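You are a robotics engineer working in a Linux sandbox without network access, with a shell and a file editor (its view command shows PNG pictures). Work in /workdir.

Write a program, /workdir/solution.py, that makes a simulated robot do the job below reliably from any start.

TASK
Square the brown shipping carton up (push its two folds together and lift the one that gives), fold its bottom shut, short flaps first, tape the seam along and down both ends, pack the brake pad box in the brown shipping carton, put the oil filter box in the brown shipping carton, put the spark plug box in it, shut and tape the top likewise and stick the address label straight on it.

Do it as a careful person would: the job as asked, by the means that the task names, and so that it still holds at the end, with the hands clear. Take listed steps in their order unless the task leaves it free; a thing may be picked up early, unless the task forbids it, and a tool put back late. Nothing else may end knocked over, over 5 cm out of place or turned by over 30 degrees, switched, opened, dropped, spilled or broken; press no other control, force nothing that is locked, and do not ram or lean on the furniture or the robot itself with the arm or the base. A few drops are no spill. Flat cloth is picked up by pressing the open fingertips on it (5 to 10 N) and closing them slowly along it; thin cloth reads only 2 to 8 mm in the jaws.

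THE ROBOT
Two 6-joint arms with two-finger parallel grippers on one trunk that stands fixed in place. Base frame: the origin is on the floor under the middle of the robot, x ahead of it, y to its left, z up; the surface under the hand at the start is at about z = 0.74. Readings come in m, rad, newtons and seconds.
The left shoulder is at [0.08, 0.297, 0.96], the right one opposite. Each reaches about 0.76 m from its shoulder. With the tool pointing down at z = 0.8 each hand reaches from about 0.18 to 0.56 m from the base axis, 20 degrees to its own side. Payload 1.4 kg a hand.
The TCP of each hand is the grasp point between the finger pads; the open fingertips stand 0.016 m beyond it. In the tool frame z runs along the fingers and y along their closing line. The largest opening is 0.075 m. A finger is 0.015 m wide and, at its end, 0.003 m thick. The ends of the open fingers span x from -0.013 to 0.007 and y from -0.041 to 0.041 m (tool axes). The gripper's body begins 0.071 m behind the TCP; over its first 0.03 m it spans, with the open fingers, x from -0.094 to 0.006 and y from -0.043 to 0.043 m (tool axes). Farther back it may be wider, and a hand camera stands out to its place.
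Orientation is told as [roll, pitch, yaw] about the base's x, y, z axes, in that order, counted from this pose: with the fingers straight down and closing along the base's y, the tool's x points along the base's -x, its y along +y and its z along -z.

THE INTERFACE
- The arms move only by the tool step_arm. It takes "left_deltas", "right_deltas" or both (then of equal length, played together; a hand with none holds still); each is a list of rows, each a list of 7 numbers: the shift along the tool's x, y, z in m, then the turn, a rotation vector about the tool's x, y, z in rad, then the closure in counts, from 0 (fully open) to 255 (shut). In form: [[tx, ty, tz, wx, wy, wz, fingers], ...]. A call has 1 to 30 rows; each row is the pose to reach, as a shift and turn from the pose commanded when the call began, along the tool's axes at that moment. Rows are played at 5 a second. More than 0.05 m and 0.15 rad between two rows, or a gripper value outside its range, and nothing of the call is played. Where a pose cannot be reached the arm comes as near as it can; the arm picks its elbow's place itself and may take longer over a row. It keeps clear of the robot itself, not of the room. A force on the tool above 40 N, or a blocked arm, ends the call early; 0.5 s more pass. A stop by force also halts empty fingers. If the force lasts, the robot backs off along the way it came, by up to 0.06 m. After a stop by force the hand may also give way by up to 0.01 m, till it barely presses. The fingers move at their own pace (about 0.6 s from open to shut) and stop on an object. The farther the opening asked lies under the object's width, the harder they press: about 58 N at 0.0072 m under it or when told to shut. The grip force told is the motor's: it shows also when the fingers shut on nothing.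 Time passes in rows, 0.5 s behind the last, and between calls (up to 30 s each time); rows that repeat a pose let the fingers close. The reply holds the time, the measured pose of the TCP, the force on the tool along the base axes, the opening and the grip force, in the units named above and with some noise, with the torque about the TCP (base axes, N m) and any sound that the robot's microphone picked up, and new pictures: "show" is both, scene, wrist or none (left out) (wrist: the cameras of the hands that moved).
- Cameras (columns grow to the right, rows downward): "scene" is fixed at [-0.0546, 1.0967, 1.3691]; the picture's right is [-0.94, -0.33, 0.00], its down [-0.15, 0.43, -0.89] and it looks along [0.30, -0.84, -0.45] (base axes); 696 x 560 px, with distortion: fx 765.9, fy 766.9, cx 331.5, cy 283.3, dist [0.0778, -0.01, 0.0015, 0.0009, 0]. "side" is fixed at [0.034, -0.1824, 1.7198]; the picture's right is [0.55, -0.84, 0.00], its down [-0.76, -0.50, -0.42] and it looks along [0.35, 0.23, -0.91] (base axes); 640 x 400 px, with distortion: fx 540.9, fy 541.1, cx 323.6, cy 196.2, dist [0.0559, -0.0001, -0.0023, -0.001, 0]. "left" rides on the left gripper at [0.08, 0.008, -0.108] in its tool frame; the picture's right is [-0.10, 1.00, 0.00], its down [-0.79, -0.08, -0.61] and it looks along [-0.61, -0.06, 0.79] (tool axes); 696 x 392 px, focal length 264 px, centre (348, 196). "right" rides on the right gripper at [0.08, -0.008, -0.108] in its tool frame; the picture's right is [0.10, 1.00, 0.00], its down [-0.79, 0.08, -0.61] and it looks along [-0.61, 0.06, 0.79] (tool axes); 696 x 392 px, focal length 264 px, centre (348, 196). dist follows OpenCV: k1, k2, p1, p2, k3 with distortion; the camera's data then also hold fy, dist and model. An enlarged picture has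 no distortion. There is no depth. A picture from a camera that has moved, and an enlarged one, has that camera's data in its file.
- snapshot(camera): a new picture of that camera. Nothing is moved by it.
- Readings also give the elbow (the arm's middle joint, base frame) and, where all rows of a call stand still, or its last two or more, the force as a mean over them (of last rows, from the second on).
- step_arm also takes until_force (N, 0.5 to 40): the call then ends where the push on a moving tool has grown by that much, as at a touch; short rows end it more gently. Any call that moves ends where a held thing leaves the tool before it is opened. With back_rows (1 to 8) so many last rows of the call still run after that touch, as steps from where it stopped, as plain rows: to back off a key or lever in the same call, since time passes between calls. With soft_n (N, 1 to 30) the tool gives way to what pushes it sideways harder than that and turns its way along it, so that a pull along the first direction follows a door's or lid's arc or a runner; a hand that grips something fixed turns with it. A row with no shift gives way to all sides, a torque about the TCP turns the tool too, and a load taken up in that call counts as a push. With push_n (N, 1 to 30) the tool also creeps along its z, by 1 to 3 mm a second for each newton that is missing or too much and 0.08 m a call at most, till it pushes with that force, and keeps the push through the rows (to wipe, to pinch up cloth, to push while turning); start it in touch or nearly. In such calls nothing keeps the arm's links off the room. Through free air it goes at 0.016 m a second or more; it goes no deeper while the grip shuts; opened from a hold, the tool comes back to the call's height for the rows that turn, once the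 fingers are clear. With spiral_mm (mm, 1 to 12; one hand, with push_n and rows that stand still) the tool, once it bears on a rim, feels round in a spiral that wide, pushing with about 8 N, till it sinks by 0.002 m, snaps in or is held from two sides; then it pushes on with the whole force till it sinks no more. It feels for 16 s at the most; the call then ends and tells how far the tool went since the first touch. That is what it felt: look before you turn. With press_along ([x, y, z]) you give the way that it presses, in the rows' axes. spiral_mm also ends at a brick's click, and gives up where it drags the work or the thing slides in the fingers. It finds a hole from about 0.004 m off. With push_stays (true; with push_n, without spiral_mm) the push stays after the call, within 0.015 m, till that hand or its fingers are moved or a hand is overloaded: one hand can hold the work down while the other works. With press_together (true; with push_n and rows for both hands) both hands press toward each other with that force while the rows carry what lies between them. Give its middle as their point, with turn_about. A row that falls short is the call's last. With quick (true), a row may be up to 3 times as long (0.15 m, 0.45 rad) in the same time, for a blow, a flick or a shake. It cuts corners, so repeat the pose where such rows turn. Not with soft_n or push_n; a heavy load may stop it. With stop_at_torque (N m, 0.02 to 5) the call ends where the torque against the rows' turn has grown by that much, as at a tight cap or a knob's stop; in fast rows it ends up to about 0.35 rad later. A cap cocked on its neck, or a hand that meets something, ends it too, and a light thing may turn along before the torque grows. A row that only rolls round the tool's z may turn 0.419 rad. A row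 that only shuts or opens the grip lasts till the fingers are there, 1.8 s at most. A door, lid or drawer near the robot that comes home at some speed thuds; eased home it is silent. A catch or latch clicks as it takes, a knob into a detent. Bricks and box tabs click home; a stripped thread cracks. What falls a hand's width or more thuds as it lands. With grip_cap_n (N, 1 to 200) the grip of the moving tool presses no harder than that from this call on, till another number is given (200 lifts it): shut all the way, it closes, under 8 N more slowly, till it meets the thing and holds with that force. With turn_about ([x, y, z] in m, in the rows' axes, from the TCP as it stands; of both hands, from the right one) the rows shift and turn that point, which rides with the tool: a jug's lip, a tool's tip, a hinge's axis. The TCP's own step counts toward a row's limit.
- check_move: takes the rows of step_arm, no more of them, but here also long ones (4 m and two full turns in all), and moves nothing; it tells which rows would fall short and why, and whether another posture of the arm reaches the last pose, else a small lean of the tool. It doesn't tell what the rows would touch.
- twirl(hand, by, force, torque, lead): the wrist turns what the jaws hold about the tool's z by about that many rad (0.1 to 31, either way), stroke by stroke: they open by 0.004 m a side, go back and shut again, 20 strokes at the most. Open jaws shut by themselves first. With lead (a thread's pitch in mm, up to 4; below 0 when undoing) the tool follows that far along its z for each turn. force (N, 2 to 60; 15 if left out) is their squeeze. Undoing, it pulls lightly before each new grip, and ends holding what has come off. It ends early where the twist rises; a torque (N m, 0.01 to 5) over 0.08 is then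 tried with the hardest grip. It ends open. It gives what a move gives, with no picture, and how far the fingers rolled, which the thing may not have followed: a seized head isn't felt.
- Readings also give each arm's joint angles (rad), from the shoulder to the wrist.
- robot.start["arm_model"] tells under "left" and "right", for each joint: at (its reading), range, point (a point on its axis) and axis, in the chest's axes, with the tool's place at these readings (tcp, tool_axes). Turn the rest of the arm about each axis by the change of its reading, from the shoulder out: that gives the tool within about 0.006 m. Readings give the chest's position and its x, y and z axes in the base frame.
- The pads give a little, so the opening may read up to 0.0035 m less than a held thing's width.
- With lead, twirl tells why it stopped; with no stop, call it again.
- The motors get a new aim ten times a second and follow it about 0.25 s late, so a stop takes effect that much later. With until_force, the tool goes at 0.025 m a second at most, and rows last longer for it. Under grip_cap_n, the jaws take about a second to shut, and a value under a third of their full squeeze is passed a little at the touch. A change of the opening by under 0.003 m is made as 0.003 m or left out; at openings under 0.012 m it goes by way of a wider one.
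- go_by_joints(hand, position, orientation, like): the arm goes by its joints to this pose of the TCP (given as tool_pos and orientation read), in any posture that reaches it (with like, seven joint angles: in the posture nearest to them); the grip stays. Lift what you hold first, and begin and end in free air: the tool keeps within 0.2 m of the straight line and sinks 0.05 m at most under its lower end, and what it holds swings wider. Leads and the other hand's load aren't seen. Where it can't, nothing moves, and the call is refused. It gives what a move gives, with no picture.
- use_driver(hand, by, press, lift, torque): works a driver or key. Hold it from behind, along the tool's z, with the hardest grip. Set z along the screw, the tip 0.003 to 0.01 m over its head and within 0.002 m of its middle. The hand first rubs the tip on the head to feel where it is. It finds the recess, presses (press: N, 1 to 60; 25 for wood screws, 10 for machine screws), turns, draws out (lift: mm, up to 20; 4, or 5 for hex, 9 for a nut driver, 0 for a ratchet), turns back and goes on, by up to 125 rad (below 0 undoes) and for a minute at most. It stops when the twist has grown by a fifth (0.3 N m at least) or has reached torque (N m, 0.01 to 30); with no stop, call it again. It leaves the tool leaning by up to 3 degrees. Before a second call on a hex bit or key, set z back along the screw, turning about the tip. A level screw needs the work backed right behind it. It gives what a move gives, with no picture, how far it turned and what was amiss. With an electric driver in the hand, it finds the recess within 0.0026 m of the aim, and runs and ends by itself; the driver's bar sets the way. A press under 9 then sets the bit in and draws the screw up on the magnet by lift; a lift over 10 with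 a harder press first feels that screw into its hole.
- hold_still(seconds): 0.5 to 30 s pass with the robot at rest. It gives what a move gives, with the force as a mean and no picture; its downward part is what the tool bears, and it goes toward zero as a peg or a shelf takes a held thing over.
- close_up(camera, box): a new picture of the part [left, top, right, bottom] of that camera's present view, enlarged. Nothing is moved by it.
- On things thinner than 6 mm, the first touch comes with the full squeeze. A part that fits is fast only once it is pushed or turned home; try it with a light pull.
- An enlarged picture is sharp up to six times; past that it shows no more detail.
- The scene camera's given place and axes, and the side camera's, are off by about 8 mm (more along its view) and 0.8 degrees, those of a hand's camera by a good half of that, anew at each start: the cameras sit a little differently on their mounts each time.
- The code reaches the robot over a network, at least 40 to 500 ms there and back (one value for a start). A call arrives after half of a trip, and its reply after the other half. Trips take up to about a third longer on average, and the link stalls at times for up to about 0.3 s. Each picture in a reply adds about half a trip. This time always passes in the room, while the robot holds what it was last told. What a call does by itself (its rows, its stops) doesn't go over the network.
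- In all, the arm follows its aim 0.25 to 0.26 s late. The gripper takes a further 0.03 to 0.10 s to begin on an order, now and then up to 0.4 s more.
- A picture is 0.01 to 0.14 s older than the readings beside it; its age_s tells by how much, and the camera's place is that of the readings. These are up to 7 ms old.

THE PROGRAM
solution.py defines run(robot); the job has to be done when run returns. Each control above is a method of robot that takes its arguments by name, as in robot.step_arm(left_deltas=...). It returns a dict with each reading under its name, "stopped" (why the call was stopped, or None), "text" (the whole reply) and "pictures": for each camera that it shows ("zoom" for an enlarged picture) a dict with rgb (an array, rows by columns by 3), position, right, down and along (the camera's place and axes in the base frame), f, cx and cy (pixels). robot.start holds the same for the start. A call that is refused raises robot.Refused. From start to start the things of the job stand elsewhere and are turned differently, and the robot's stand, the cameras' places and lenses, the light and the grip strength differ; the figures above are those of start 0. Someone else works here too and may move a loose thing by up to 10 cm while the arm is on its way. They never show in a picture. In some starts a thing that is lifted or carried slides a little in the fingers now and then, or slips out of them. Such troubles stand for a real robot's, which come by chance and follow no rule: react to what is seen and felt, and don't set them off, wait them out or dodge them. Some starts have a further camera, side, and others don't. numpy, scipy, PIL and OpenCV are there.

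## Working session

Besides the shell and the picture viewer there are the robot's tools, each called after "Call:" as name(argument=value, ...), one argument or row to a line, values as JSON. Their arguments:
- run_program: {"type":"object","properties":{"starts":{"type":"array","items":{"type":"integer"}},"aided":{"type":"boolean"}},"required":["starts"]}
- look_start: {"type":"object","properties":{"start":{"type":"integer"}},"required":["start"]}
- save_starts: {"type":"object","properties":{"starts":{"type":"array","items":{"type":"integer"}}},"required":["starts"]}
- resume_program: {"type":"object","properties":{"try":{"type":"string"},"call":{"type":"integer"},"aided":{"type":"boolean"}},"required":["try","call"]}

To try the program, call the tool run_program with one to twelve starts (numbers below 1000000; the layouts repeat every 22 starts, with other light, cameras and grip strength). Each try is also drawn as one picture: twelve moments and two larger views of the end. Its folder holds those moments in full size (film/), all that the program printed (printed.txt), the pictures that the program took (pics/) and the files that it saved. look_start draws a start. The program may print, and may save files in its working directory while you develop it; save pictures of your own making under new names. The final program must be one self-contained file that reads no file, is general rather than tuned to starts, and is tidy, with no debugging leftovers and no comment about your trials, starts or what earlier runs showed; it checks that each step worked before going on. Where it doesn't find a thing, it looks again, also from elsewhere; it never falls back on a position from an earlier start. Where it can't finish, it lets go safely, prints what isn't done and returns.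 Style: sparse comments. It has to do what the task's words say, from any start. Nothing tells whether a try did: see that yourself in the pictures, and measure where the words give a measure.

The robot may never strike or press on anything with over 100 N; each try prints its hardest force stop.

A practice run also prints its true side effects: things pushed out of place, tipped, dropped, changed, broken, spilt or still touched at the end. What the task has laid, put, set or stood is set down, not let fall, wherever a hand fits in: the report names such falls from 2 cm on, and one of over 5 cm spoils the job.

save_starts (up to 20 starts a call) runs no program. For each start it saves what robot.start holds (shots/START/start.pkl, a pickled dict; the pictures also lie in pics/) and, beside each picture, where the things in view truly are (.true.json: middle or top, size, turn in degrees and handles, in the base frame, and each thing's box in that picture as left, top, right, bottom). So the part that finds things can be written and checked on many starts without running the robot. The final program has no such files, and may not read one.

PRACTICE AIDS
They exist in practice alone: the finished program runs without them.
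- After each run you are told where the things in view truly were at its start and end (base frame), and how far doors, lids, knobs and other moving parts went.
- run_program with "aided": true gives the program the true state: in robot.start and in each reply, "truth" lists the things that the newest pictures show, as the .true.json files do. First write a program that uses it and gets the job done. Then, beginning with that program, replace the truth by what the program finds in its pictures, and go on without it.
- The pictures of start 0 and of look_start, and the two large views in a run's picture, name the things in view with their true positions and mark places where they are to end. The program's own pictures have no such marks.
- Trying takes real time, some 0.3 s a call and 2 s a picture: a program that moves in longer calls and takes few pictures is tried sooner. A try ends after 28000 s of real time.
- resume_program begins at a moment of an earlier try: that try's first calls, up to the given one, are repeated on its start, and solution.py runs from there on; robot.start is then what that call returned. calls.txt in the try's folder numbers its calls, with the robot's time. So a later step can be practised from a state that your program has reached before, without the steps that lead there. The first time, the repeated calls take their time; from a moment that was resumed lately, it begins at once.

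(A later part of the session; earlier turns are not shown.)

Call:
run_program(
  starts=[12,15,17,18,19,21,1,4,6,24,27,38],
  aided=true,
)

```text
start 12: the program ran to its end; ended at 1264 s after 852 calls; force stops 0; side effects: none; picture: runs/061_start12/film.png
truly, at the start (base frame, m): brown shipping carton middle [0.43, 0.042, 0.742], turned -68.0 degrees; brake pad box middle [0.472, 0.236, 0.754], turned 151.0 degrees; brown shipping carton inside top [0.389, 0.025, 0.818], turned -68.0 degrees; oil filter box middle [0.657, 0.139, 0.761], turned 173.0 degrees; spark plug box middle [0.465, 0.368, 0.752], turned 124.0 degrees; address label middle [0.567, -0.323, 0.815], turned -106.0 degrees; brown shipping carton left wall middle [0.419, 0.07, 0.748], turned to 2.0 degrees (shut 90.0, open 0.0); brown shipping carton left bottom flap middle [0.34, 0.038, 0.748], turned to 0.0 degrees (shut 90.0, open 0.0); brown shipping carton left top flap middle [0.497, 0.102, 0.748], turned to 0.0 degrees (shut 90.0, open 0.0); brown shipping carton front bottom flap middle [0.348, 0.008, 0.742], turned to 0.0 degrees (shut 90.0, open 0.0); brown shipping carton front top flap middle [0.512, 0.076, 0.742], turned to 0.0 degrees (shut 90.0, open 0.0); brown shipping carton back bottom flap middle [0.405, -0.13, 0.751], turned to 0.0 degrees (shut 90.0, open 0.0); brown shipping carton right bottom flap middle [0.42, -0.157, 0.744], turned to -0.0 degrees (shut 90.0, open 0.0); brown shipping carton back wall middle [0.487, -0.097, 0.751], turned to 178.0 degrees (shut 90.0, open 0.0); brown shipping carton right wall middle [0.498, -0.125, 0.744], turned to 2.0 degrees (shut 90.0, open 0.0); brown shipping carton back top flap middle [0.569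, -0.063, 0.751], turned to 0.0 degrees (shut 90.0, open 0.0)
truly, at the end (base frame, m): brown shipping carton middle [0.466, 0.021, 0.792], turned -92.0 degrees; address label middle [0.362, 0.023, 0.845], turned -2.0 degrees; brown shipping carton left wall middle [0.392, 0.127, 0.792], turned to 87.5 degrees (shut 90.0, open 0.0); brown shipping carton left top flap middle [0.393, 0.089, 0.839], turned to 90.0 degrees (shut 90.0, open 0.0); red tape gun middle [0.49, -0.499, 0.769], turned -12.0 degrees; label feeder middle [0.592, -0.33, 0.777], turned -106.0 degrees; brown shipping carton back top flap middle [0.351, 0.018, 0.843], turned to 90.3 degrees (shut 90.0, open 0.0); brown shipping carton right wall middle [0.386, -0.087, 0.792], turned to 87.5 degrees (shut 90.0, open 0.0); brown shipping carton right top flap middle [0.386, -0.048, 0.839], turned to 90.0 degrees (shut 90.0, open 0.0); brown shipping carton front top flap middle [0.428, 0.022, 0.843], turned to 90.2 degrees (shut 90.0, open 0.0); brown shipping carton back wall middle [0.313, 0.019, 0.792], turned to 92.5 degrees (shut 90.0, open 0.0); brown shipping carton back bottom flap middle [0.351, 0.018, 0.742], turned to 90.0 degrees (shut 90.0, open 0.0)
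truly, parts that move: brown shipping carton left wall turns from 90 (shut) to 0 (open) degrees: 2 at the start, 2 to 135 on the way, 87.5 at the end; brown shipping carton left bottom flap turns from 90 (shut) to 0 (open) degrees: 0 at the start, 0 to 157.9 on the way, 89.7 at the end; brown shipping carton left top flap turns from 90 (shut) to 0 (open) degrees: 0 at the start, -47.7 to 146.2 on the way, 90 at the end; brown shipping carton front bottom flap turns from 90 (shut) to 0 (open) degrees: 0 at the start, 0 to 90.4 on the way, 90 at the end; brown shipping carton front top flap turns from 90 (shut) to 0 (open) degrees: 0 at the start, -8 to 90.3 on the way, 90.2 at the end; brown shipping carton back bottom flap turns from 90 (shut) to 0 (open) degrees: 0 at the start, 0 to 90.3 on the way, 90 at the end; brown shipping carton right bottom flap turns from 90 (shut) to 0 (open) degrees: -0 at the start, -0 to 149.5 on the way, 89.7 at the end; brown shipping carton back wall turns from 90 (shut) to 0 (open) degrees: 178 at the start, 45 to 178 on the way, 92.5 at the end
[('32_stick', 852)] The carton is packed, taped and labelled.

start 15: the program ran to its end; ended at 1367 s after 873 calls; force stops 0; side effects: none; picture: runs/061_start15/film.png
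truly, at the start (base frame, m): brown shipping carton middle [0.42, 0.007, 0.742], turned -93.0 degrees; brake pad box middle [0.613, 0.117, 0.754], turned -101.0 degrees; brown shipping carton inside top [0.375, 0.009, 0.818], turned -93.0 degrees; oil filter box middle [0.398, 0.328, 0.761], turned 10.0 degrees; spark plug box middle [0.332, 0.176, 0.752], turned -48.0 degrees; address label middle [0.497, -0.352, 0.815], turned -93.0 degrees; brown shipping carton left bottom flap middle [0.337, 0.041, 0.748], turned to 0.0 degrees (shut 90.0, open 0.0); brown shipping carton front bottom flap middle [0.331, 0.011, 0.742], turned to 0.0 degrees (shut 90.0, open 0.0); brown shipping carton left wall middle [0.421, 0.037, 0.748], turned to 2.0 degrees (shut 90.0, open 0.0); brown shipping carton back bottom flap middle [0.324, -0.138, 0.751], turned to 0.0 degrees (shut 90.0, open 0.0); brown shipping carton back wall middle [0.412, -0.143, 0.751], turned to 178.0 degrees (shut 90.0, open 0.0); brown shipping carton left top flap middle [0.506, 0.033, 0.748], turned to 0.0 degrees (shut 90.0, open 0.0); brown shipping carton front top flap middle [0.509, 0.003, 0.742], turned to 0.0 degrees (shut 90.0, open 0.0); brown shipping carton back top flap middle [0.501, -0.147, 0.751], turned to 0.0 degrees (shut 90.0, open 0.0); label feeder middle [0.523, -0.354, 0.777], turned -93.0 degrees
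truly, at the end (base frame, m): brown shipping carton middle [0.467, 0.02, 0.792], turned -92.0 degrees; address label middle [0.363, 0.026, 0.845], turned -1.0 degrees; red tape gun middle [0.431, -0.475, 0.769], turned -2.0 degrees; brown shipping carton left wall middle [0.394, 0.127, 0.792], turned to 87.4 degrees (shut 90.0, open 0.0); label feeder middle [0.523, -0.354, 0.777], turned -93.0 degrees; brown shipping carton left top flap middle [0.394, 0.089, 0.839], turned to 90.0 degrees (shut 90.0, open 0.0); brown shipping carton back top flap middle [0.352, 0.018, 0.843], turned to 90.3 degrees (shut 90.0, open 0.0); brown shipping carton right wall middle [0.386, -0.087, 0.792], turned to 87.4 degrees (shut 90.0, open 0.0); brown shipping carton front top flap middle [0.429, 0.022, 0.843], turned to 90.2 degrees (shut 90.0, open 0.0); brown shipping carton back wall middle [0.313, 0.02, 0.792], turned to 92.6 degrees (shut 90.0, open 0.0); brown shipping carton right top flap middle [0.386, -0.049, 0.839], turned to 90.0 degrees (shut 90.0, open 0.0)
truly, parts that move: brown shipping carton left bottom flap turns from 90 (shut) to 0 (open) degrees: 0 at the start, 0 to 152.7 on the way, 89.7 at the end; brown shipping carton front bottom flap turns from 90 (shut) to 0 (open) degrees: 0 at the start, 0 to 90.3 on the way, 90 at the end; brown shipping carton left wall turns from 90 (shut) to 0 (open) degrees: 2 at the start, 2 to 135 on the way, 87.4 at the end; brown shipping carton back bottom flap turns from 90 (shut) to 0 (open) degrees: 0 at the start, 0 to 90.3 on the way, 90 at the end; brown shipping carton back wall turns from 90 (shut) to 0 (open) degrees: 178 at the start, 45 to 178 on the way, 92.6 at the end; brown shipping carton left top flap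 turns from 90 (shut) to 0 (open) degrees: 0 at the start, -48.4 to 146.2 on the way, 90 at the end; brown shipping carton front top flap turns from 90 (shut) to 0 (open) degrees: 0 at the start, -8.2 to 90.3 on the way, 90.2 at the end; brown shipping carton back top flap turns from 90 (shut) to 0 (open) degrees: 0 at the start, -1.8 to 90.3 on the way, 90.3 at the end
[('32_stick', 873)] The carton is packed, taped and labelled.

start 17: the program ran to its end; ended at 3802 s after 3073 calls; force stops 0; side effects: none; picture: runs/061_start17/film.png
truly, at the start (base frame, m): brown shipping carton middle [0.447, -0.067, 0.742], turned -75.0 degrees; brake pad box middle [0.673, -0.065, 0.754], turned 59.0 degrees; brown shipping carton inside top [0.403, -0.078, 0.818], turned -75.0 degrees; oil filter box middle [0.52, 0.235, 0.761], turned 115.0 degrees; spark plug box middle [0.642, 0.069, 0.752], turned 36.0 degrees; address label middle [0.58, -0.372, 0.815], turned -78.0 degrees; brown shipping carton front bottom flap middle [0.361, -0.089, 0.742], turned to 0.0 degrees (shut 90.0, open 0.0); brown shipping carton left bottom flap middle [0.357, -0.059, 0.748], turned to 0.0 degrees (shut 90.0, open 0.0); brown shipping carton back bottom flap middle [0.398, -0.235, 0.751], turned to 0.0 degrees (shut 90.0, open 0.0); brown shipping carton left wall middle [0.439, -0.038, 0.748], turned to 2.0 degrees (shut 90.0, open 0.0); brown shipping carton right bottom flap middle [0.409, -0.263, 0.744], turned to -0.0 degrees (shut 90.0, open 0.0); brown shipping carton back wall middle [0.484, -0.212, 0.751], turned to 178.0 degrees (shut 90.0, open 0.0); brown shipping carton right wall middle [0.492, -0.242, 0.744], turned to 2.0 degrees (shut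 90.0, open 0.0); brown shipping carton left top flap middle [0.521, -0.017, 0.748], turned to 0.0 degrees (shut 90.0, open 0.0); brown shipping carton front top flap middle [0.532, -0.045, 0.742], turned to 0.0 degrees (shut 90.0, open 0.0); brown shipping carton back top flap middle [0.57, -0.19, 0.751], turned to 0.0 degrees (shut 90.0, open 0.0)
truly, at the end (base frame, m): brown shipping carton middle [0.477, 0.018, 0.792], turned -92.0 degrees; address label middle [0.372, 0.024, 0.845], turned -3.0 degrees; brown shipping carton left wall middle [0.404, 0.125, 0.792], turned to 87.7 degrees (shut 90.0, open 0.0); brown shipping carton left top flap middle [0.404, 0.087, 0.839], turned to 90.0 degrees (shut 90.0, open 0.0); red tape gun middle [0.53, -0.542, 0.769], turned 11.0 degrees; brown shipping carton back top flap middle [0.361, 0.017, 0.843], turned to 90.3 degrees (shut 90.0, open 0.0); label feeder middle [0.606, -0.367, 0.777], turned -78.0 degrees; brown shipping carton right wall middle [0.396, -0.088, 0.792], turned to 87.7 degrees (shut 90.0, open 0.0); brown shipping carton right top flap middle [0.396, -0.05, 0.839], turned to 90.0 degrees (shut 90.0, open 0.0); brown shipping carton front top flap middle [0.439, 0.02, 0.843], turned to 90.2 degrees (shut 90.0, open 0.0); brown shipping carton back wall middle [0.323, 0.019, 0.792], turned to 92.3 degrees (shut 90.0, open 0.0); brown shipping carton back bottom flap middle [0.361, 0.017, 0.742], turned to 90.0 degrees (shut 90.0, open 0.0); brown shipping carton right bottom flap middle [0.396, -0.05, 0.745], turned to 89.7 degrees (shut 90.0, open 0.0); brown shipping carton front bottom flap middle [0.439, 0.02, 0.742], turned to 90.0 degrees (shut 90.0, open 0.0)
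truly, parts that move: brown shipping carton front bottom flap turns from 90 (shut) to 0 (open) degrees: 0 at the start, -1.2 to 90.3 on the way, 90 at the end; brown shipping carton left bottom flap turns from 90 (shut) to 0 (open) degrees: 0 at the start, 0 to 154.8 on the way, 89.7 at the end; brown shipping carton back bottom flap turns from 90 (shut) to 0 (open) degrees: 0 at the start, -0.8 to 90.3 on the way, 90 at the end; brown shipping carton left wall turns from 90 (shut) to 0 (open) degrees: 2 at the start, 2 to 135 on the way, 87.7 at the end; brown shipping carton right bottom flap turns from 90 (shut) to 0 (open) degrees: -0 at the start, -0 to 147.8 on the way, 89.7 at the end; brown shipping carton back wall turns from 90 (shut) to 0 (open) degrees: 178 at the start, 45 to 178 on the way, 92.3 at the end; brown shipping carton right wall turns from 90 (shut) to 0 (open) degrees: 2 at the start, 2 to 135 on the way, 87.7 at the end; brown shipping carton left top flap turns from 90 (shut) to 0 (open) degrees: 0 at the start, -45.9 to 146.2 on the way, 90 at the end
[('34_stick', 3073)] The carton is packed, taped and labelled.

start 18: the program ran to its end; ended at 348 s after 257 calls; force stops 0; side effects: none; picture: runs/061_start18/film.png
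truly, at the start (base frame, m): brown shipping carton middle [0.436, -0.034, 0.742], turned -51.0 degrees; brake pad box middle [0.408, 0.23, 0.754], turned 42.0 degrees; brown shipping carton inside top [0.401, -0.062, 0.818], turned -51.0 degrees; oil filter box middle [0.552, 0.243, 0.761], turned 30.0 degrees; spark plug box middle [0.403, 0.377, 0.752], turned -75.0 degrees; address label middle [0.611, -0.304, 0.815], turned -77.0 degrees; brown shipping carton left bottom flap middle [0.351, -0.063, 0.748], turned to 0.0 degrees (shut 90.0, open 0.0); brown shipping carton front bottom flap middle [0.366, -0.089, 0.742], turned to 0.0 degrees (shut 90.0, open 0.0); brown shipping carton left wall middle [0.417, -0.011, 0.748], turned to 2.0 degrees (shut 90.0, open 0.0); brown shipping carton back bottom flap middle [0.46, -0.207, 0.751], turned to 0.0 degrees (shut 90.0, open 0.0); brown shipping carton left top flap middle [0.484, 0.042, 0.748], turned to 0.0 degrees (shut 90.0, open 0.0); brown shipping carton right bottom flap middle [0.482, -0.228, 0.744], turned to -0.0 degrees (shut 90.0, open 0.0); brown shipping carton back wall middle [0.529, -0.151, 0.751], turned to 178.0 degrees (shut 90.0, open 0.0); brown shipping carton front top flap middle [0.505, 0.021, 0.742], turned to 0.0 degrees (shut 90.0, open 0.0); brown shipping carton back top flap middle [0.599, -0.096, 0.751], turned to 0.0 degrees (shut 90.0, open 0.0); label feeder middle [0.636, -0.298, 0.777], turned -77.0 degrees
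truly, at the end (base frame, m): brown shipping carton middle [0.416, 0.016, 0.742], turned -98.0 degrees; brake pad box middle [0.311, 0.307, 0.754], turned -90.0 degrees; brown shipping carton inside top [0.371, 0.022, 0.818], turned -98.0 degrees; oil filter box middle [0.318, 0.456, 0.761], turned -31.0 degrees; spark plug box middle [0.403, 0.377, 0.752], turned -75.0 degrees; address label middle [0.611, -0.304, 0.815], turned -77.0 degrees; brown shipping carton left bottom flap middle [0.345, 0.126, 0.819], turned to 0.0 degrees (shut 90.0, open 0.0); brown shipping carton left wall middle [0.429, 0.115, 0.819], turned to 84.4 degrees (shut 90.0, open 0.0); red tape gun middle [0.522, -0.505, 0.769], turned 15.0 degrees; brown shipping carton back bottom flap middle [0.326, 0.014, 0.895], turned to -0.0 degrees (shut 90.0, open 0.0); brown shipping carton right bottom flap middle [0.316, -0.085, 0.818], turned to 0.0 degrees (shut 90.0, open 0.0); brown shipping carton right wall middle [0.4, -0.097, 0.818], turned to 84.4 degrees (shut 90.0, open 0.0); brown shipping carton left top flap middle [0.513, 0.103, 0.819], turned to 0.0 degrees (shut 90.0, open 0.0); brown shipping carton back wall middle [0.414, 0.002, 0.895], turned to 95.6 degrees (shut 90.0, open 0.0); brown shipping carton right top flap middle [0.484, -0.109, 0.818], turned to 0.0 degrees (shut 90.0, open 0.0); brown shipping carton front bottom flap middle [0.328, 0.028, 0.742], turned to 0.1 degrees (shut 90.0, open 0.0)
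truly, parts that move: brown shipping carton left bottom flap turns from 90 (shut) to 0 (open) degrees: 0 at the start, 0 to 0 on the way, 0 at the end; brown shipping carton front bottom flap turns from 90 (shut) to 0 (open) degrees: 0 at the start, 0 to 0.1 on the way, 0.1 at the end; brown shipping carton left wall turns from 90 (shut) to 0 (open) degrees: 2 at the start, 2 to 135 on the way, 84.4 at the end; brown shipping carton back bottom flap turns from 90 (shut) to 0 (open) degrees: 0 at the start, 0 to 0 on the way, -0 at the end; brown shipping carton left top flap turns from 90 (shut) to 0 (open) degrees: 0 at the start, 0 to 0 on the way, 0 at the end; brown shipping carton right bottom flap turns from 90 (shut) to 0 (open) degrees: -0 at the start, -0 to -0 on the way, 0 at the end; brown shipping carton back wall turns from 90 (shut) to 0 (open) degrees: 178 at the start, 45 to 178 on the way, 95.6 at the end; brown shipping carton front top flap turns from 90 (shut) to 0 (open) degrees: 0 at the start, 0 to 0.1 on the way, 0.1 at the end
[('04_move', 256)] MARK 04_move 256 t 340.2

start 19: the program ran to its end; ended at 837 s after 528 calls; force stops 0; side effects: none; picture: runs/061_start19/film.png
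truly, at the start (base frame, m): brown shipping carton middle [0.499, -0.122, 0.742], turned -70.0 degrees; brake pad box middle [0.48, 0.065, 0.754], turned 175.0 degrees; brown shipping carton inside top [0.457, -0.137, 0.818], turned -70.0 degrees; oil filter box middle [0.694, 0.119, 0.761], turned -124.0 degrees; spark plug box middle [0.532, 0.154, 0.752], turned 86.0 degrees; address label middle [0.568, -0.441, 0.815], turned -114.0 degrees; brown shipping carton front bottom flap middle [0.416, -0.152, 0.742], turned to 0.0 degrees (shut 90.0, open 0.0); brown shipping carton left bottom flap middle [0.409, -0.123, 0.748], turned to 0.0 degrees (shut 90.0, open 0.0); brown shipping carton back bottom flap middle [0.467, -0.293, 0.751], turned to 0.0 degrees (shut 90.0, open 0.0); brown shipping carton right bottom flap middle [0.481, -0.32, 0.744], turned to -0.0 degrees (shut 90.0, open 0.0); brown shipping carton left wall middle [0.489, -0.094, 0.748], turned to 2.0 degrees (shut 90.0, open 0.0); brown shipping carton back wall middle [0.55, -0.263, 0.751], turned to 178.0 degrees (shut 90.0, open 0.0); brown shipping carton right wall middle [0.561, -0.291, 0.744], turned to 2.0 degrees (shut 90.0, open 0.0); brown shipping carton left top flap middle [0.569, -0.065, 0.748], turned to 0.0 degrees (shut 90.0, open 0.0); brown shipping carton front top flap middle [0.583, -0.092, 0.742], turned to 0.0 degrees (shut 90.0, open 0.0); brown shipping carton back top flap middle [0.634, -0.233, 0.751], turned to 0.0 degrees (shut 90.0, open 0.0)
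truly, at the end (base frame, m): brake pad box middle [0.408, 0.336, 0.754], turned 89.0 degrees; brown shipping carton inside top [0.457, -0.137, 0.818], turned -70.0 degrees; oil filter box middle [0.539, 0.329, 0.761], turned -141.0 degrees; spark plug box middle [0.532, 0.154, 0.752], turned 86.0 degrees; address label middle [0.568, -0.441, 0.815], turned -114.0 degrees; brown shipping carton back bottom flap middle [0.467, -0.293, 0.751], turned to 0.0 degrees (shut 90.0, open 0.0); brown shipping carton right bottom flap middle [0.481, -0.32, 0.744], turned to -0.0 degrees (shut 90.0, open 0.0); label feeder middle [0.591, -0.452, 0.777], turned -114.0 degrees; brown shipping carton front bottom flap middle [0.416, -0.152, 0.742], turned to 0.0 degrees (shut 90.0, open 0.0); brown shipping carton back wall middle [0.55, -0.263, 0.751], turned to 178.0 degrees (shut 90.0, open 0.0); brown shipping carton right wall middle [0.561, -0.291, 0.744], turned to 2.0 degrees (shut 90.0, open 0.0); brown shipping carton left bottom flap middle [0.409, -0.123, 0.748], turned to 0.0 degrees (shut 90.0, open 0.0); red tape gun middle [0.512, -0.636, 0.769], turned -3.0 degrees; brown shipping carton left wall middle [0.489, -0.094, 0.748], turned to 2.0 degrees (shut 90.0, open 0.0); brown shipping carton right top flap middle [0.64, -0.262, 0.744], turned to -0.0 degrees (shut 90.0, open 0.0)
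truly, parts that move: brown shipping carton front bottom flap turns from 90 (shut) to 0 (open) degrees: 0 at the start, 0 to 0 on the way, 0 at the end; brown shipping carton left bottom flap turns from 90 (shut) to 0 (open) degrees: 0 at the start, 0 to 0 on the way, 0 at the end; brown shipping carton back bottom flap turns from 90 (shut) to 0 (open) degrees: 0 at the start, 0 to 0 on the way, 0 at the end; brown shipping carton right bottom flap turns from 90 (shut) to 0 (open) degrees: -0 at the start, -0 to -0 on the way, -0 at the end; brown shipping carton left wall turns from 90 (shut) to 0 (open) degrees: 2 at the start, 2 to 2 on the way, 2 at the end; brown shipping carton back wall turns from 90 (shut) to 0 (open) degrees: 178 at the start, 178 to 178 on the way, 178 at the end; brown shipping carton right wall turns from 90 (shut) to 0 (open) degrees: 2 at the start, 2 to 2 on the way, 2 at the end; brown shipping carton left top flap turns from 90 (shut) to 0 (open) degrees: 0 at the start, 0 to 0 on the way, 0 at the end
[('01_move', 527)] MARK 01_move 527 t 826.6

start 21: the program ran to its end; ended at 1210 s after 832 calls; force stops 0; side effects: none; picture: runs/061_start21/film.png
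truly, at the start (base frame, m): brown shipping carton middle [0.347, 0.015, 0.742], turned -87.0 degrees; brake pad box middle [0.355, 0.221, 0.754], turned 178.0 degrees; brown shipping carton inside top [0.303, 0.013, 0.818], turned -87.0 degrees; oil filter box middle [0.392, 0.363, 0.761], turned -8.0 degrees; spark plug box middle [0.237, 0.334, 0.752], turned 96.0 degrees; address label middle [0.463, -0.334, 0.815], turned -87.0 degrees; brown shipping carton back bottom flap middle [0.267, -0.139, 0.751], turned to 0.0 degrees (shut 90.0, open 0.0); brown shipping carton front bottom flap middle [0.259, 0.01, 0.742], turned to 0.0 degrees (shut 90.0, open 0.0); brown shipping carton left bottom flap middle [0.261, 0.04, 0.748], turned to 0.0 degrees (shut 90.0, open 0.0); brown shipping carton left wall middle [0.346, 0.045, 0.748], turned to 2.0 degrees (shut 90.0, open 0.0); brown shipping carton back wall middle [0.356, -0.134, 0.751], turned to 178.0 degrees (shut 90.0, open 0.0); brown shipping carton left top flap middle [0.43, 0.05, 0.748], turned to 0.0 degrees (shut 90.0, open 0.0); brown shipping carton front top flap middle [0.436, 0.02, 0.742], turned to 0.0 degrees (shut 90.0, open 0.0); brown shipping carton back top flap middle [0.445, -0.129, 0.751], turned to 0.0 degrees (shut 90.0, open 0.0); label feeder middle [0.489, -0.332, 0.777], turned -87.0 degrees; leaflet middle [0.696, -0.06, 0.873], turned -87.0 degrees
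truly, at the end (base frame, m): brown shipping carton middle [0.471, 0.02, 0.792], turned -92.0 degrees; address label middle [0.369, 0.023, 0.845], turned -2.0 degrees; red tape gun middle [0.407, -0.459, 0.769], turned 3.0 degrees; label feeder middle [0.489, -0.332, 0.777], turned -87.0 degrees; brown shipping carton left wall middle [0.398, 0.127, 0.792], turned to 87.6 degrees (shut 90.0, open 0.0); brown shipping carton left top flap middle [0.398, 0.088, 0.839], turned to 90.0 degrees (shut 90.0, open 0.0); brown shipping carton back top flap middle [0.355, 0.018, 0.843], turned to 90.3 degrees (shut 90.0, open 0.0); brown shipping carton right wall middle [0.39, -0.087, 0.792], turned to 87.6 degrees (shut 90.0, open 0.0); brown shipping carton right top flap middle [0.39, -0.049, 0.839], turned to 90.0 degrees (shut 90.0, open 0.0); brown shipping carton front top flap middle [0.433, 0.021, 0.843], turned to 90.2 degrees (shut 90.0, open 0.0); brown shipping carton back wall middle [0.317, 0.019, 0.792], turned to 92.4 degrees (shut 90.0, open 0.0)
truly, parts that move: brown shipping carton back bottom flap turns from 90 (shut) to 0 (open) degrees: 0 at the start, 0 to 90.3 on the way, 90 at the end; brown shipping carton front bottom flap turns from 90 (shut) to 0 (open) degrees: 0 at the start, 0 to 90.4 on the way, 90 at the end; brown shipping carton left bottom flap turns from 90 (shut) to 0 (open) degrees: 0 at the start, 0 to 155.3 on the way, 89.7 at the end; brown shipping carton left wall turns from 90 (shut) to 0 (open) degrees: 2 at the start, 2 to 135 on the way, 87.6 at the end; brown shipping carton back wall turns from 90 (shut) to 0 (open) degrees: 178 at the start, 45 to 178 on the way, 92.4 at the end; brown shipping carton left top flap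 turns from 90 (shut) to 0 (open) degrees: 0 at the start, -48.8 to 146.2 on the way, 90 at the end; brown shipping carton front top flap turns from 90 (shut) to 0 (open) degrees: 0 at the start, -6.2 to 90.3 on the way, 90.2 at the end; brown shipping carton back top flap turns from 90 (shut) to 0 (open) degrees: 0 at the start, -1.5 to 90.3 on the way, 90.3 at the end
[('32_stick', 832)] The carton is packed, taped and labelled.

start 1: the program ran to its end; ended at 1317 s after 906 calls; force stops 1, the hardest at 40 N; side effects: none; picture: runs/061_start1/film.png
truly, at the start (base frame, m): brown shipping carton middle [0.407, -0.108, 0.742], turned -88.0 degrees; brake pad box middle [0.44, 0.07, 0.754], turned -83.0 degrees; brown shipping carton inside top [0.362, -0.11, 0.818], turned -88.0 degrees; oil filter box middle [0.578, -0.116, 0.761], turned -14.0 degrees; spark plug box middle [0.307, 0.151, 0.752], turned -37.0 degrees; address label middle [0.513, -0.46, 0.815], turned -88.0 degrees; brown shipping carton back bottom flap middle [0.323, -0.261, 0.751], turned to 0.0 degrees (shut 90.0, open 0.0); brown shipping carton right bottom flap middle [0.328, -0.291, 0.744], turned to -0.0 degrees (shut 90.0, open 0.0); brown shipping carton back wall middle [0.412, -0.258, 0.751], turned to 178.0 degrees (shut 90.0, open 0.0); brown shipping carton left bottom flap middle [0.321, -0.081, 0.748], turned to 0.0 degrees (shut 90.0, open 0.0); brown shipping carton right wall middle [0.413, -0.289, 0.744], turned to 2.0 degrees (shut 90.0, open 0.0); brown shipping carton front bottom flap middle [0.318, -0.111, 0.742], turned to 0.0 degrees (shut 90.0, open 0.0); brown shipping carton left wall middle [0.406, -0.078, 0.748], turned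 to 2.0 degrees (shut 90.0, open 0.0); brown shipping carton back top flap middle [0.501, -0.255, 0.751], turned to 0.0 degrees (shut 90.0, open 0.0); brown shipping carton right top flap middle [0.498, -0.286, 0.744], turned to -0.0 degrees (shut 90.0, open 0.0); brown shipping carton left top flap middle [0.491, -0.076, 0.748], turned to 0.0 degrees (shut 90.0, open 0.0)
truly, at the end (base frame, m): brown shipping carton middle [0.466, 0.021, 0.792], turned -92.0 degrees; address label middle [0.363, 0.022, 0.846], turned -2.0 degrees; brown shipping carton left wall middle [0.392, 0.127, 0.792], turned to 87.5 degrees (shut 90.0, open 0.0); brown shipping carton left top flap middle [0.392, 0.089, 0.839], turned to 90.0 degrees (shut 90.0, open 0.0); label feeder middle [0.539, -0.459, 0.777], turned -88.0 degrees; red tape gun middle [0.455, -0.586, 0.769], turned 1.0 degrees; brown shipping carton back top flap middle [0.35, 0.018, 0.843], turned to 90.3 degrees (shut 90.0, open 0.0); brown shipping carton right wall middle [0.386, -0.087, 0.792], turned to 87.5 degrees (shut 90.0, open 0.0); brown shipping carton front top flap middle [0.428, 0.022, 0.843], turned to 90.2 degrees (shut 90.0, open 0.0); brown shipping carton right top flap middle [0.386, -0.049, 0.839], turned to 90.0 degrees (shut 90.0, open 0.0); brown shipping carton back wall middle [0.312, 0.019, 0.792], turned to 92.5 degrees (shut 90.0, open 0.0); brown shipping carton back bottom flap middle [0.35, 0.018, 0.742], turned to 90.0 degrees (shut 90.0, open 0.0); brown shipping carton right bottom flap middle [0.386, -0.049, 0.745], turned to 89.7 degrees (shut 90.0, open 0.0); brown shipping carton front bottom flap middle [0.428, 0.022, 0.742], turned to 90.0 degrees (shut 90.0, open 0.0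)
truly, parts that move: brown shipping carton back bottom flap turns from 90 (shut) to 0 (open) degrees: 0 at the start, -0.4 to 90.4 on the way, 90 at the end; brown shipping carton right bottom flap turns from 90 (shut) to 0 (open) degrees: -0 at the start, -0.1 to 151.1 on the way, 89.7 at the end; brown shipping carton back wall turns from 90 (shut) to 0 (open) degrees: 178 at the start, 45 to 178 on the way, 92.5 at the end; brown shipping carton left bottom flap turns from 90 (shut) to 0 (open) degrees: 0 at the start, -0.4 to 156 on the way, 89.7 at the end; brown shipping carton right wall turns from 90 (shut) to 0 (open) degrees: 2 at the start, 2 to 135 on the way, 87.5 at the end; brown shipping carton front bottom flap turns from 90 (shut) to 0 (open) degrees: 0 at the start, -0.6 to 90.4 on the way, 90 at the end; brown shipping carton left wall turns from 90 (shut) to 0 (open) degrees: 2 at the start, 2 to 135 on the way, 87.5 at the end; brown shipping carton back top flap turns from 90 (shut) to 0 (open) degrees: 0 at the start, 0 to 90.3 on the way, 90.3 at the end
[('36_stick', 906)] The carton is packed, taped and labelled.

start 4: the program ran to its end; ended at 97 s after 68 calls; force stops 0; side effects: order gun on the floor; picture: runs/061_start4/film.png
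truly, at the start (base frame, m): brown shipping carton middle [0.481, 0.116, 0.742], turned -101.0 degrees; brake pad box middle [0.375, 0.45, 0.754], turned 37.0 degrees; brown shipping carton inside top [0.437, 0.125, 0.818], turned -101.0 degrees; oil filter box middle [0.456, 0.333, 0.761], turned -177.0 degrees; spark plug box middle [0.308, 0.228, 0.752], turned -133.0 degrees; address label middle [0.419, -0.251, 0.815], turned -82.0 degrees; brown shipping carton back bottom flap middle [0.365, -0.014, 0.751], turned to 0.0 degrees (shut 90.0, open 0.0); brown shipping carton right bottom flap middle [0.363, -0.045, 0.744], turned to -0.0 degrees (shut 90.0, open 0.0); brown shipping carton back wall middle [0.453, -0.031, 0.751], turned to 178.0 degrees (shut 90.0, open 0.0); brown shipping carton front bottom flap middle [0.393, 0.133, 0.742], turned to 0.0 degrees (shut 90.0, open 0.0); brown shipping carton left bottom flap middle [0.403, 0.162, 0.748], turned to 0.0 degrees (shut 90.0, open 0.0); brown shipping carton left wall middle [0.486, 0.146, 0.748], turned to 2.0 degrees (shut 90.0, open 0.0); brown shipping carton back top flap middle [0.54, -0.048, 0.751], turned to 0.0 degrees (shut 90.0, open 0.0); label feeder middle [0.445, -0.248, 0.777], turned -82.0 degrees; brown shipping carton front top flap middle [0.568, 0.1, 0.742], turned to 0.0 degrees (shut 90.0, open 0.0); brown shipping carton left top flap middle [0.57, 0.13, 0.748], turned to 0.0 degrees (shut 90.0, open 0.0)
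truly, at the end (base frame, m): brown shipping carton middle [0.481, 0.116, 0.742], turned -101.0 degrees; brake pad box middle [0.375, 0.45, 0.754], turned 37.0 degrees; brown shipping carton inside top [0.437, 0.125, 0.818], turned -101.0 degrees; oil filter box middle [0.456, 0.333, 0.761], turned -177.0 degrees; spark plug box middle [0.308, 0.228, 0.752], turned -133.0 degrees; address label middle [0.419, -0.251, 0.815], turned -82.0 degrees; label feeder middle [0.445, -0.248, 0.777], turned -82.0 degrees; brown shipping carton left bottom flap middle [0.403, 0.162, 0.748], turned to 0.0 degrees (shut 90.0, open 0.0); brown shipping carton front bottom flap middle [0.393, 0.133, 0.742], turned to 0.0 degrees (shut 90.0, open 0.0); brown shipping carton left wall middle [0.486, 0.146, 0.748], turned to 2.0 degrees (shut 90.0, open 0.0); brown shipping carton left top flap middle [0.57, 0.13, 0.748], turned to 0.0 degrees (shut 90.0, open 0.0); brown shipping carton right bottom flap middle [0.363, -0.045, 0.744], turned to -0.0 degrees (shut 90.0, open 0.0); brown shipping carton right wall middle [0.447, -0.061, 0.744], turned to 2.0 degrees (shut 90.0, open 0.0)
truly, parts that move: brown shipping carton back bottom flap turns from 90 (shut) to 0 (open) degrees: 0 at the start, 0 to 0 on the way, 0 at the end; brown shipping carton right bottom flap turns from 90 (shut) to 0 (open) degrees: -0 at the start, -0 to -0 on the way, -0 at the end; brown shipping carton back wall turns from 90 (shut) to 0 (open) degrees: 178 at the start, 178 to 178 on the way, 178 at the end; brown shipping carton front bottom flap turns from 90 (shut) to 0 (open) degrees: 0 at the start, 0 to 0 on the way, 0 at the end; brown shipping carton left bottom flap turns from 90 (shut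) to 0 (open) degrees: 0 at the start, 0 to 0 on the way, 0 at the end; brown shipping carton left wall turns from 90 (shut) to 0 (open) degrees: 2 at the start, 2 to 2 on the way, 2 at the end; brown shipping carton back top flap turns from 90 (shut) to 0 (open) degrees: 0 at the start, 0 to 0 on the way, 0 at the end; brown shipping carton front top flap turns from 90 (shut) to 0 (open) degrees: 0 at the start, 0 to 0 on the way, 0 at the end
[('00_move', 67)] MARK 00_move 67 t 90.3

start 6: the program ran to its end; ended at 1294 s after 939 calls; force stops 0; side effects: none; picture: runs/061_start6/film.png
truly, at the start (base frame, m): brown shipping carton middle [0.489, -0.065, 0.742], turned -60.0 degrees; brake pad box middle [0.539, 0.133, 0.754], turned -6.0 degrees; brown shipping carton inside top [0.451, -0.088, 0.818], turned -60.0 degrees; oil filter box middle [0.556, 0.274, 0.761], turned 97.0 degrees; spark plug box middle [0.425, 0.194, 0.752], turned 113.0 degrees; address label middle [0.695, -0.322, 0.815], turned -84.0 degrees; brown shipping carton front bottom flap middle [0.413, -0.11, 0.742], turned to 0.0 degrees (shut 90.0, open 0.0); brown shipping carton left bottom flap middle [0.401, -0.082, 0.748], turned to 0.0 degrees (shut 90.0, open 0.0); brown shipping carton back bottom flap middle [0.489, -0.239, 0.751], turned to 0.0 degrees (shut 90.0, open 0.0); brown shipping carton left wall middle [0.474, -0.039, 0.748], turned to 2.0 degrees (shut 90.0, open 0.0); brown shipping carton right bottom flap middle [0.507, -0.263, 0.744], turned to -0.0 degrees (shut 90.0, open 0.0); brown shipping carton back wall middle [0.565, -0.194, 0.751], turned to 178.0 degrees (shut 90.0, open 0.0); brown shipping carton left top flap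 middle [0.547, 0.004, 0.748], turned to 0.0 degrees (shut 90.0, open 0.0); brown shipping carton front top flap middle [0.566, -0.02, 0.742], turned to 0.0 degrees (shut 90.0, open 0.0); brown shipping carton back top flap middle [0.642, -0.149, 0.751], turned to 0.0 degrees (shut 90.0, open 0.0); label feeder middle [0.721, -0.319, 0.777], turned -84.0 degrees
truly, at the end (base frame, m): brown shipping carton middle [0.534, 0.017, 0.792], turned -92.0 degrees; address label middle [0.432, 0.02, 0.845], turned -2.0 degrees; brown shipping carton left wall middle [0.461, 0.124, 0.792], turned to 87.4 degrees (shut 90.0, open 0.0); brown shipping carton left top flap middle [0.462, 0.086, 0.839], turned to 90.0 degrees (shut 90.0, open 0.0); brown shipping carton back top flap middle [0.418, 0.016, 0.843], turned to 90.3 degrees (shut 90.0, open 0.0); brown shipping carton right wall middle [0.452, -0.089, 0.792], turned to 87.4 degrees (shut 90.0, open 0.0); brown shipping carton back wall middle [0.38, 0.017, 0.792], turned to 92.6 degrees (shut 90.0, open 0.0); red tape gun middle [0.6, -0.506, 0.769], turned -1.0 degrees; brown shipping carton right top flap middle [0.453, -0.051, 0.839], turned to 90.0 degrees (shut 90.0, open 0.0); brown shipping carton front top flap middle [0.496, 0.019, 0.843], turned to 90.2 degrees (shut 90.0, open 0.0); brown shipping carton back bottom flap middle [0.418, 0.016, 0.742], turned to 90.0 degrees (shut 90.0, open 0.0)
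truly, parts that move: brown shipping carton front bottom flap turns from 90 (shut) to 0 (open) degrees: 0 at the start, 0 to 90.3 on the way, 90 at the end; brown shipping carton left bottom flap turns from 90 (shut) to 0 (open) degrees: 0 at the start, 0 to 154.7 on the way, 89.7 at the end; brown shipping carton back bottom flap turns from 90 (shut) to 0 (open) degrees: 0 at the start, 0 to 90.3 on the way, 90 at the end; brown shipping carton left wall turns from 90 (shut) to 0 (open) degrees: 2 at the start, 2 to 135 on the way, 87.4 at the end; brown shipping carton right bottom flap turns from 90 (shut) to 0 (open) degrees: -0 at the start, -0 to 151.9 on the way, 89.7 at the end; brown shipping carton back wall turns from 90 (shut) to 0 (open) degrees: 178 at the start, 45 to 178 on the way, 92.6 at the end; brown shipping carton left top flap turns from 90 (shut) to 0 (open) degrees: 0 at the start, -38.2 to 146.7 on the way, 90 at the end; brown shipping carton front top flap turns from 90 (shut) to 0 (open) degrees: 0 at the start, -5.3 to 90.3 on the way, 90.2 at the end
[('33_stick', 939)] The carton is packed, taped and labelled.

start 24: the program ran to its end; ended at 926 s after 721 calls; force stops 0; side effects: none; picture: runs/061_start24/film.png
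truly, at the start (base frame, m): brown shipping carton middle [0.502, 0.044, 0.742], turned -92.0 degrees; brake pad box middle [0.478, 0.267, 0.754], turned 5.0 degrees; brown shipping carton inside top [0.457, 0.046, 0.818], turned -92.0 degrees; oil filter box middle [0.681, 0.178, 0.761], turned -159.0 degrees; spark plug box middle [0.401, 0.404, 0.752], turned -125.0 degrees; address label middle [0.585, -0.314, 0.815], turned -92.0 degrees; brown shipping carton back bottom flap middle [0.408, -0.103, 0.751], turned to 0.0 degrees (shut 90.0, open 0.0); brown shipping carton right bottom flap middle [0.411, -0.133, 0.744], turned to -0.0 degrees (shut 90.0, open 0.0); brown shipping carton back wall middle [0.497, -0.106, 0.751], turned to 178.0 degrees (shut 90.0, open 0.0); brown shipping carton front bottom flap middle [0.413, 0.047, 0.742], turned to 0.0 degrees (shut 90.0, open 0.0); brown shipping carton left bottom flap middle [0.418, 0.077, 0.748], turned to 0.0 degrees (shut 90.0, open 0.0); brown shipping carton left wall middle [0.503, 0.074, 0.748], turned to 2.0 degrees (shut 90.0, open 0.0); brown shipping carton back top flap middle [0.585, -0.109, 0.751], turned to 0.0 degrees (shut 90.0, open 0.0); brown shipping carton front top flap middle [0.59, 0.041, 0.742], turned to 0.0 degrees (shut 90.0, open 0.0); brown shipping carton left top flap middle [0.587, 0.071, 0.748], turned to 0.0 degrees (shut 90.0, open 0.0); label feeder middle [0.611, -0.315, 0.777], turned -92.0 degrees
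truly, at the end (base frame, m): brown shipping carton middle [0.485, 0.013, 0.792], turned -92.0 degrees; brake pad box middle [0.381, 0.058, 0.761], turned -92.0 degrees; brown shipping carton inside top [0.409, 0.016, 0.748], turned -92.0 degrees; oil filter box middle [0.445, -0.001, 0.767], turned 87.0 degrees; spark plug box middle [0.376, -0.036, 0.773], turned 87.0 degrees; address label middle [0.585, -0.314, 0.815], turned -92.0 degrees; brown shipping carton left wall middle [0.412, 0.119, 0.792], turned to 87.4 degrees (shut 90.0, open 0.0); red tape gun middle [0.518, -0.438, 0.769], turned -3.0 degrees; brown shipping carton left top flap middle [0.413, 0.081, 0.84], turned to 89.0 degrees (shut 90.0, open 0.0); brown shipping carton back top flap middle [0.332, 0.012, 0.881], turned to 0.4 degrees (shut 90.0, open 0.0); brown shipping carton right wall middle [0.405, -0.094, 0.792], turned to 87.4 degrees (shut 90.0, open 0.0); brown shipping carton right top flap middle [0.405, -0.056, 0.845], turned to 81.7 degrees (shut 90.0, open 0.0); label feeder middle [0.611, -0.315, 0.777], turned -92.0 degrees; brown shipping carton back wall middle [0.332, 0.012, 0.792], turned to 92.6 degrees (shut 90.0, open 0.0); brown shipping carton front top flap middle [0.486, 0.013, 0.881], turned to -1.2 degrees (shut 90.0, open 0.0); brown shipping carton back bottom flap middle [0.37, 0.011, 0.742], turned to 90.0 degrees (shut 90.0, open 0.0)
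truly, parts that move: brown shipping carton back bottom flap turns from 90 (shut) to 0 (open) degrees: 0 at the start, 0 to 90.4 on the way, 90 at the end; brown shipping carton right bottom flap turns from 90 (shut) to 0 (open) degrees: -0 at the start, -0 to 154.7 on the way, 89.7 at the end; brown shipping carton back wall turns from 90 (shut) to 0 (open) degrees: 178 at the start, 45 to 178 on the way, 92.6 at the end; brown shipping carton front bottom flap turns from 90 (shut) to 0 (open) degrees: 0 at the start, 0 to 90.4 on the way, 90 at the end; brown shipping carton left bottom flap turns from 90 (shut) to 0 (open) degrees: 0 at the start, 0 to 152.1 on the way, 89.7 at the end; brown shipping carton left wall turns from 90 (shut) to 0 (open) degrees: 2 at the start, 2 to 135 on the way, 87.4 at the end; brown shipping carton back top flap turns from 90 (shut) to 0 (open) degrees: 0 at the start, -0.4 to 4.5 on the way, 0.4 at the end; brown shipping carton front top flap turns from 90 (shut) to 0 (open) degrees: 0 at the start, -9.6 to 2.9 on the way, -1.2 at the end
[('21_move', 720)] MARK 21_move 720 t 919.9

start 27: the program ran to its end; ended at 1167 s after 845 calls; force stops 0; side effects: none; picture: runs/061_start27/film.png
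truly, at the start (base frame, m): brown shipping carton middle [0.378, 0.035, 0.742], turned -83.0 degrees; brake pad box middle [0.407, 0.219, 0.754], turned 141.0 degrees; brown shipping carton inside top [0.334, 0.029, 0.818], turned -83.0 degrees; oil filter box middle [0.606, 0.286, 0.761], turned 99.0 degrees; spark plug box middle [0.267, 0.338, 0.752], turned 69.0 degrees; address label middle [0.509, -0.316, 0.815], turned -98.0 degrees; brown shipping carton back bottom flap middle [0.309, -0.125, 0.751], turned to 0.0 degrees (shut 90.0, open 0.0); brown shipping carton back wall middle [0.397, -0.114, 0.751], turned to 178.0 degrees (shut 90.0, open 0.0); brown shipping carton front bottom flap middle [0.29, 0.023, 0.742], turned to 0.0 degrees (shut 90.0, open 0.0); brown shipping carton left bottom flap middle [0.29, 0.054, 0.748], turned to 0.0 degrees (shut 90.0, open 0.0); brown shipping carton left wall middle [0.374, 0.065, 0.748], turned to 2.0 degrees (shut 90.0, open 0.0); brown shipping carton back top flap middle [0.485, -0.102, 0.751], turned to 0.0 degrees (shut 90.0, open 0.0); brown shipping carton front top flap middle [0.466, 0.046, 0.742], turned to 0.0 degrees (shut 90.0, open 0.0); brown shipping carton left top flap middle [0.458, 0.076, 0.748], turned to 0.0 degrees (shut 90.0, open 0.0); leaflet middle [0.653, -0.007, 0.873], turned -87.0 degrees; label feeder middle [0.534, -0.319, 0.777], turned -98.0 degrees
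truly, at the end (base frame, m): brown shipping carton middle [0.467, 0.019, 0.792], turned -91.0 degrees; address label middle [0.364, 0.024, 0.845], turned -1.0 degrees; red tape gun middle [0.416, -0.489, 0.769], turned -4.0 degrees; brown shipping carton left wall middle [0.392, 0.125, 0.792], turned to 87.7 degrees (shut 90.0, open 0.0); brown shipping carton left top flap middle [0.393, 0.087, 0.839], turned to 90.0 degrees (shut 90.0, open 0.0); label feeder middle [0.534, -0.319, 0.777], turned -98.0 degrees; brown shipping carton back top flap middle [0.351, 0.016, 0.843], turned to 90.3 degrees (shut 90.0, open 0.0); brown shipping carton right wall middle [0.387, -0.089, 0.792], turned to 87.7 degrees (shut 90.0, open 0.0); brown shipping carton right top flap middle [0.387, -0.051, 0.839], turned to 90.0 degrees (shut 90.0, open 0.0); brown shipping carton front top flap middle [0.429, 0.02, 0.843], turned to 90.2 degrees (shut 90.0, open 0.0); brown shipping carton back wall middle [0.313, 0.017, 0.792], turned to 92.3 degrees (shut 90.0, open 0.0); brown shipping carton back bottom flap middle [0.351, 0.016, 0.742], turned to 90.0 degrees (shut 90.0, open 0.0)
truly, parts that move: brown shipping carton back bottom flap turns from 90 (shut) to 0 (open) degrees: 0 at the start, 0 to 90.3 on the way, 90 at the end; brown shipping carton back wall turns from 90 (shut) to 0 (open) degrees: 178 at the start, 45 to 178 on the way, 92.3 at the end; brown shipping carton front bottom flap turns from 90 (shut) to 0 (open) degrees: 0 at the start, 0 to 90.3 on the way, 90 at the end; brown shipping carton left bottom flap turns from 90 (shut) to 0 (open) degrees: 0 at the start, 0 to 152.8 on the way, 89.7 at the end; brown shipping carton left wall turns from 90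 (shut) to 0 (open) degrees: 2 at the start, 2 to 135 on the way, 87.7 at the end; brown shipping carton back top flap turns from 90 (shut) to 0 (open) degrees: 0 at the start, -0.2 to 90.3 on the way, 90.3 at the end; brown shipping carton front top flap turns from 90 (shut) to 0 (open) degrees: 0 at the start, -7.2 to 90.3 on the way, 90.2 at the end; brown shipping carton left top flap turns from 90 (shut) to 0 (open) degrees: 0 at the start, -47.2 to 146.2 on the way, 90 at the end
[('32_stick', 845)] The carton is packed, taped and labelled.

start 38: the program ran to its end; ended at 715 s after 485 calls; force stops 1, the hardest at 82 N; side effects: none; picture: runs/061_start38/film.png
truly, at the start (base frame, m): brown shipping carton middle [0.418, 0.034, 0.742], turned -76.0 degrees; brake pad box middle [0.39, 0.229, 0.754], turned 144.0 degrees; brown shipping carton inside top [0.375, 0.023, 0.818], turned -76.0 degrees; oil filter box middle [0.636, -0.092, 0.761], turned 138.0 degrees; spark plug box middle [0.594, 0.152, 0.752], turned -113.0 degrees; address label middle [0.505, -0.283, 0.815], turned -91.0 degrees; brown shipping carton left bottom flap middle [0.328, 0.043, 0.748], turned to 0.0 degrees (shut 90.0, open 0.0); brown shipping carton left wall middle [0.41, 0.063, 0.748], turned to 2.0 degrees (shut 90.0, open 0.0); brown shipping carton front bottom flap middle [0.332, 0.012, 0.742], turned to 0.0 degrees (shut 90.0, open 0.0); brown shipping carton back bottom flap middle [0.369, -0.133, 0.751], turned to 0.0 degrees (shut 90.0, open 0.0); brown shipping carton left top flap middle [0.493, 0.084, 0.748], turned to 0.0 degrees (shut 90.0, open 0.0); brown shipping carton front top flap middle [0.504, 0.056, 0.742], turned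 to 0.0 degrees (shut 90.0, open 0.0); brown shipping carton back wall middle [0.455, -0.111, 0.751], turned to 178.0 degrees (shut 90.0, open 0.0); brown shipping carton back top flap middle [0.541, -0.089, 0.751], turned to 0.0 degrees (shut 90.0, open 0.0); label feeder middle [0.531, -0.283, 0.777], turned -91.0 degrees
truly, at the end (base frame, m): brown shipping carton middle [0.387, -0.115, 0.866], turned -43.0 degrees; brake pad box middle [0.377, 0.398, 0.754], turned 150.0 degrees; brown shipping carton inside top [0.439, -0.059, 0.911], turned -43.0 degrees; oil filter box middle [0.497, 0.401, 0.761], turned 90.0 degrees; spark plug box middle [0.408, 0.489, 0.752], turned -30.0 degrees; address label middle [0.505, -0.283, 0.815], turned -91.0 degrees; brown shipping carton front bottom flap middle [0.408, -0.093, 0.94], turned to 53.3 degrees (shut 90.0, open 0.0); label feeder middle [0.531, -0.283, 0.777], turned -91.0 degrees; brown shipping carton right bottom flap middle [0.493, -0.107, 0.914], turned to 89.2 degrees (shut 90.0, open 0.0); brown shipping carton right wall middle [0.52, -0.134, 0.866], turned to 87.4 degrees (shut 90.0, open 0.0); brown shipping carton front top flap middle [0.387, -0.115, 0.778], turned to 0.2 degrees (shut 90.0, open 0.0); brown shipping carton left wall middle [0.363, 0.012, 0.866], turned to 87.4 degrees (shut 90.0, open 0.0); red tape gun middle [0.571, -0.473, 0.769], turned -16.0 degrees; brown shipping carton left bottom flap middle [0.39, -0.015, 0.913], turned to 89.6 degrees (shut 90.0, open 0.0); brown shipping carton right top flap middle [0.52, -0.134, 0.782], turned to 0.0 degrees (shut 90.0, open 0.0); brown shipping carton left top flap middle [0.363, 0.012, 0.782], turned to 0.0 degrees (shut 90.0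, open 0.0)
truly, parts that move: brown shipping carton left bottom flap turns from 90 (shut) to 0 (open) degrees: 0 at the start, 0 to 151.3 on the way, 89.6 at the end; brown shipping carton left wall turns from 90 (shut) to 0 (open) degrees: 2 at the start, 2 to 135 on the way, 87.4 at the end; brown shipping carton front bottom flap turns from 90 (shut) to 0 (open) degrees: 0 at the start, 0 to 90.3 on the way, 53.3 at the end; brown shipping carton back bottom flap turns from 90 (shut) to 0 (open) degrees: 0 at the start, 0 to 90.3 on the way, 53.2 at the end; brown shipping carton left top flap turns from 90 (shut) to 0 (open) degrees: 0 at the start, 0 to 0 on the way, 0 at the end; brown shipping carton front top flap turns from 90 (shut) to 0 (open) degrees: 0 at the start, 0 to 3.8 on the way, 0.2 at the end; brown shipping carton back wall turns from 90 (shut) to 0 (open) degrees: 178 at the start, 45 to 178 on the way, 92.6 at the end; brown shipping carton back top flap turns from 90 (shut) to 0 (open) degrees: 0 at the start, -0.1 to 4 on the way, 2.2 at the end
[('14_move', 483)] MARK 14_move 483 t 705.1
```

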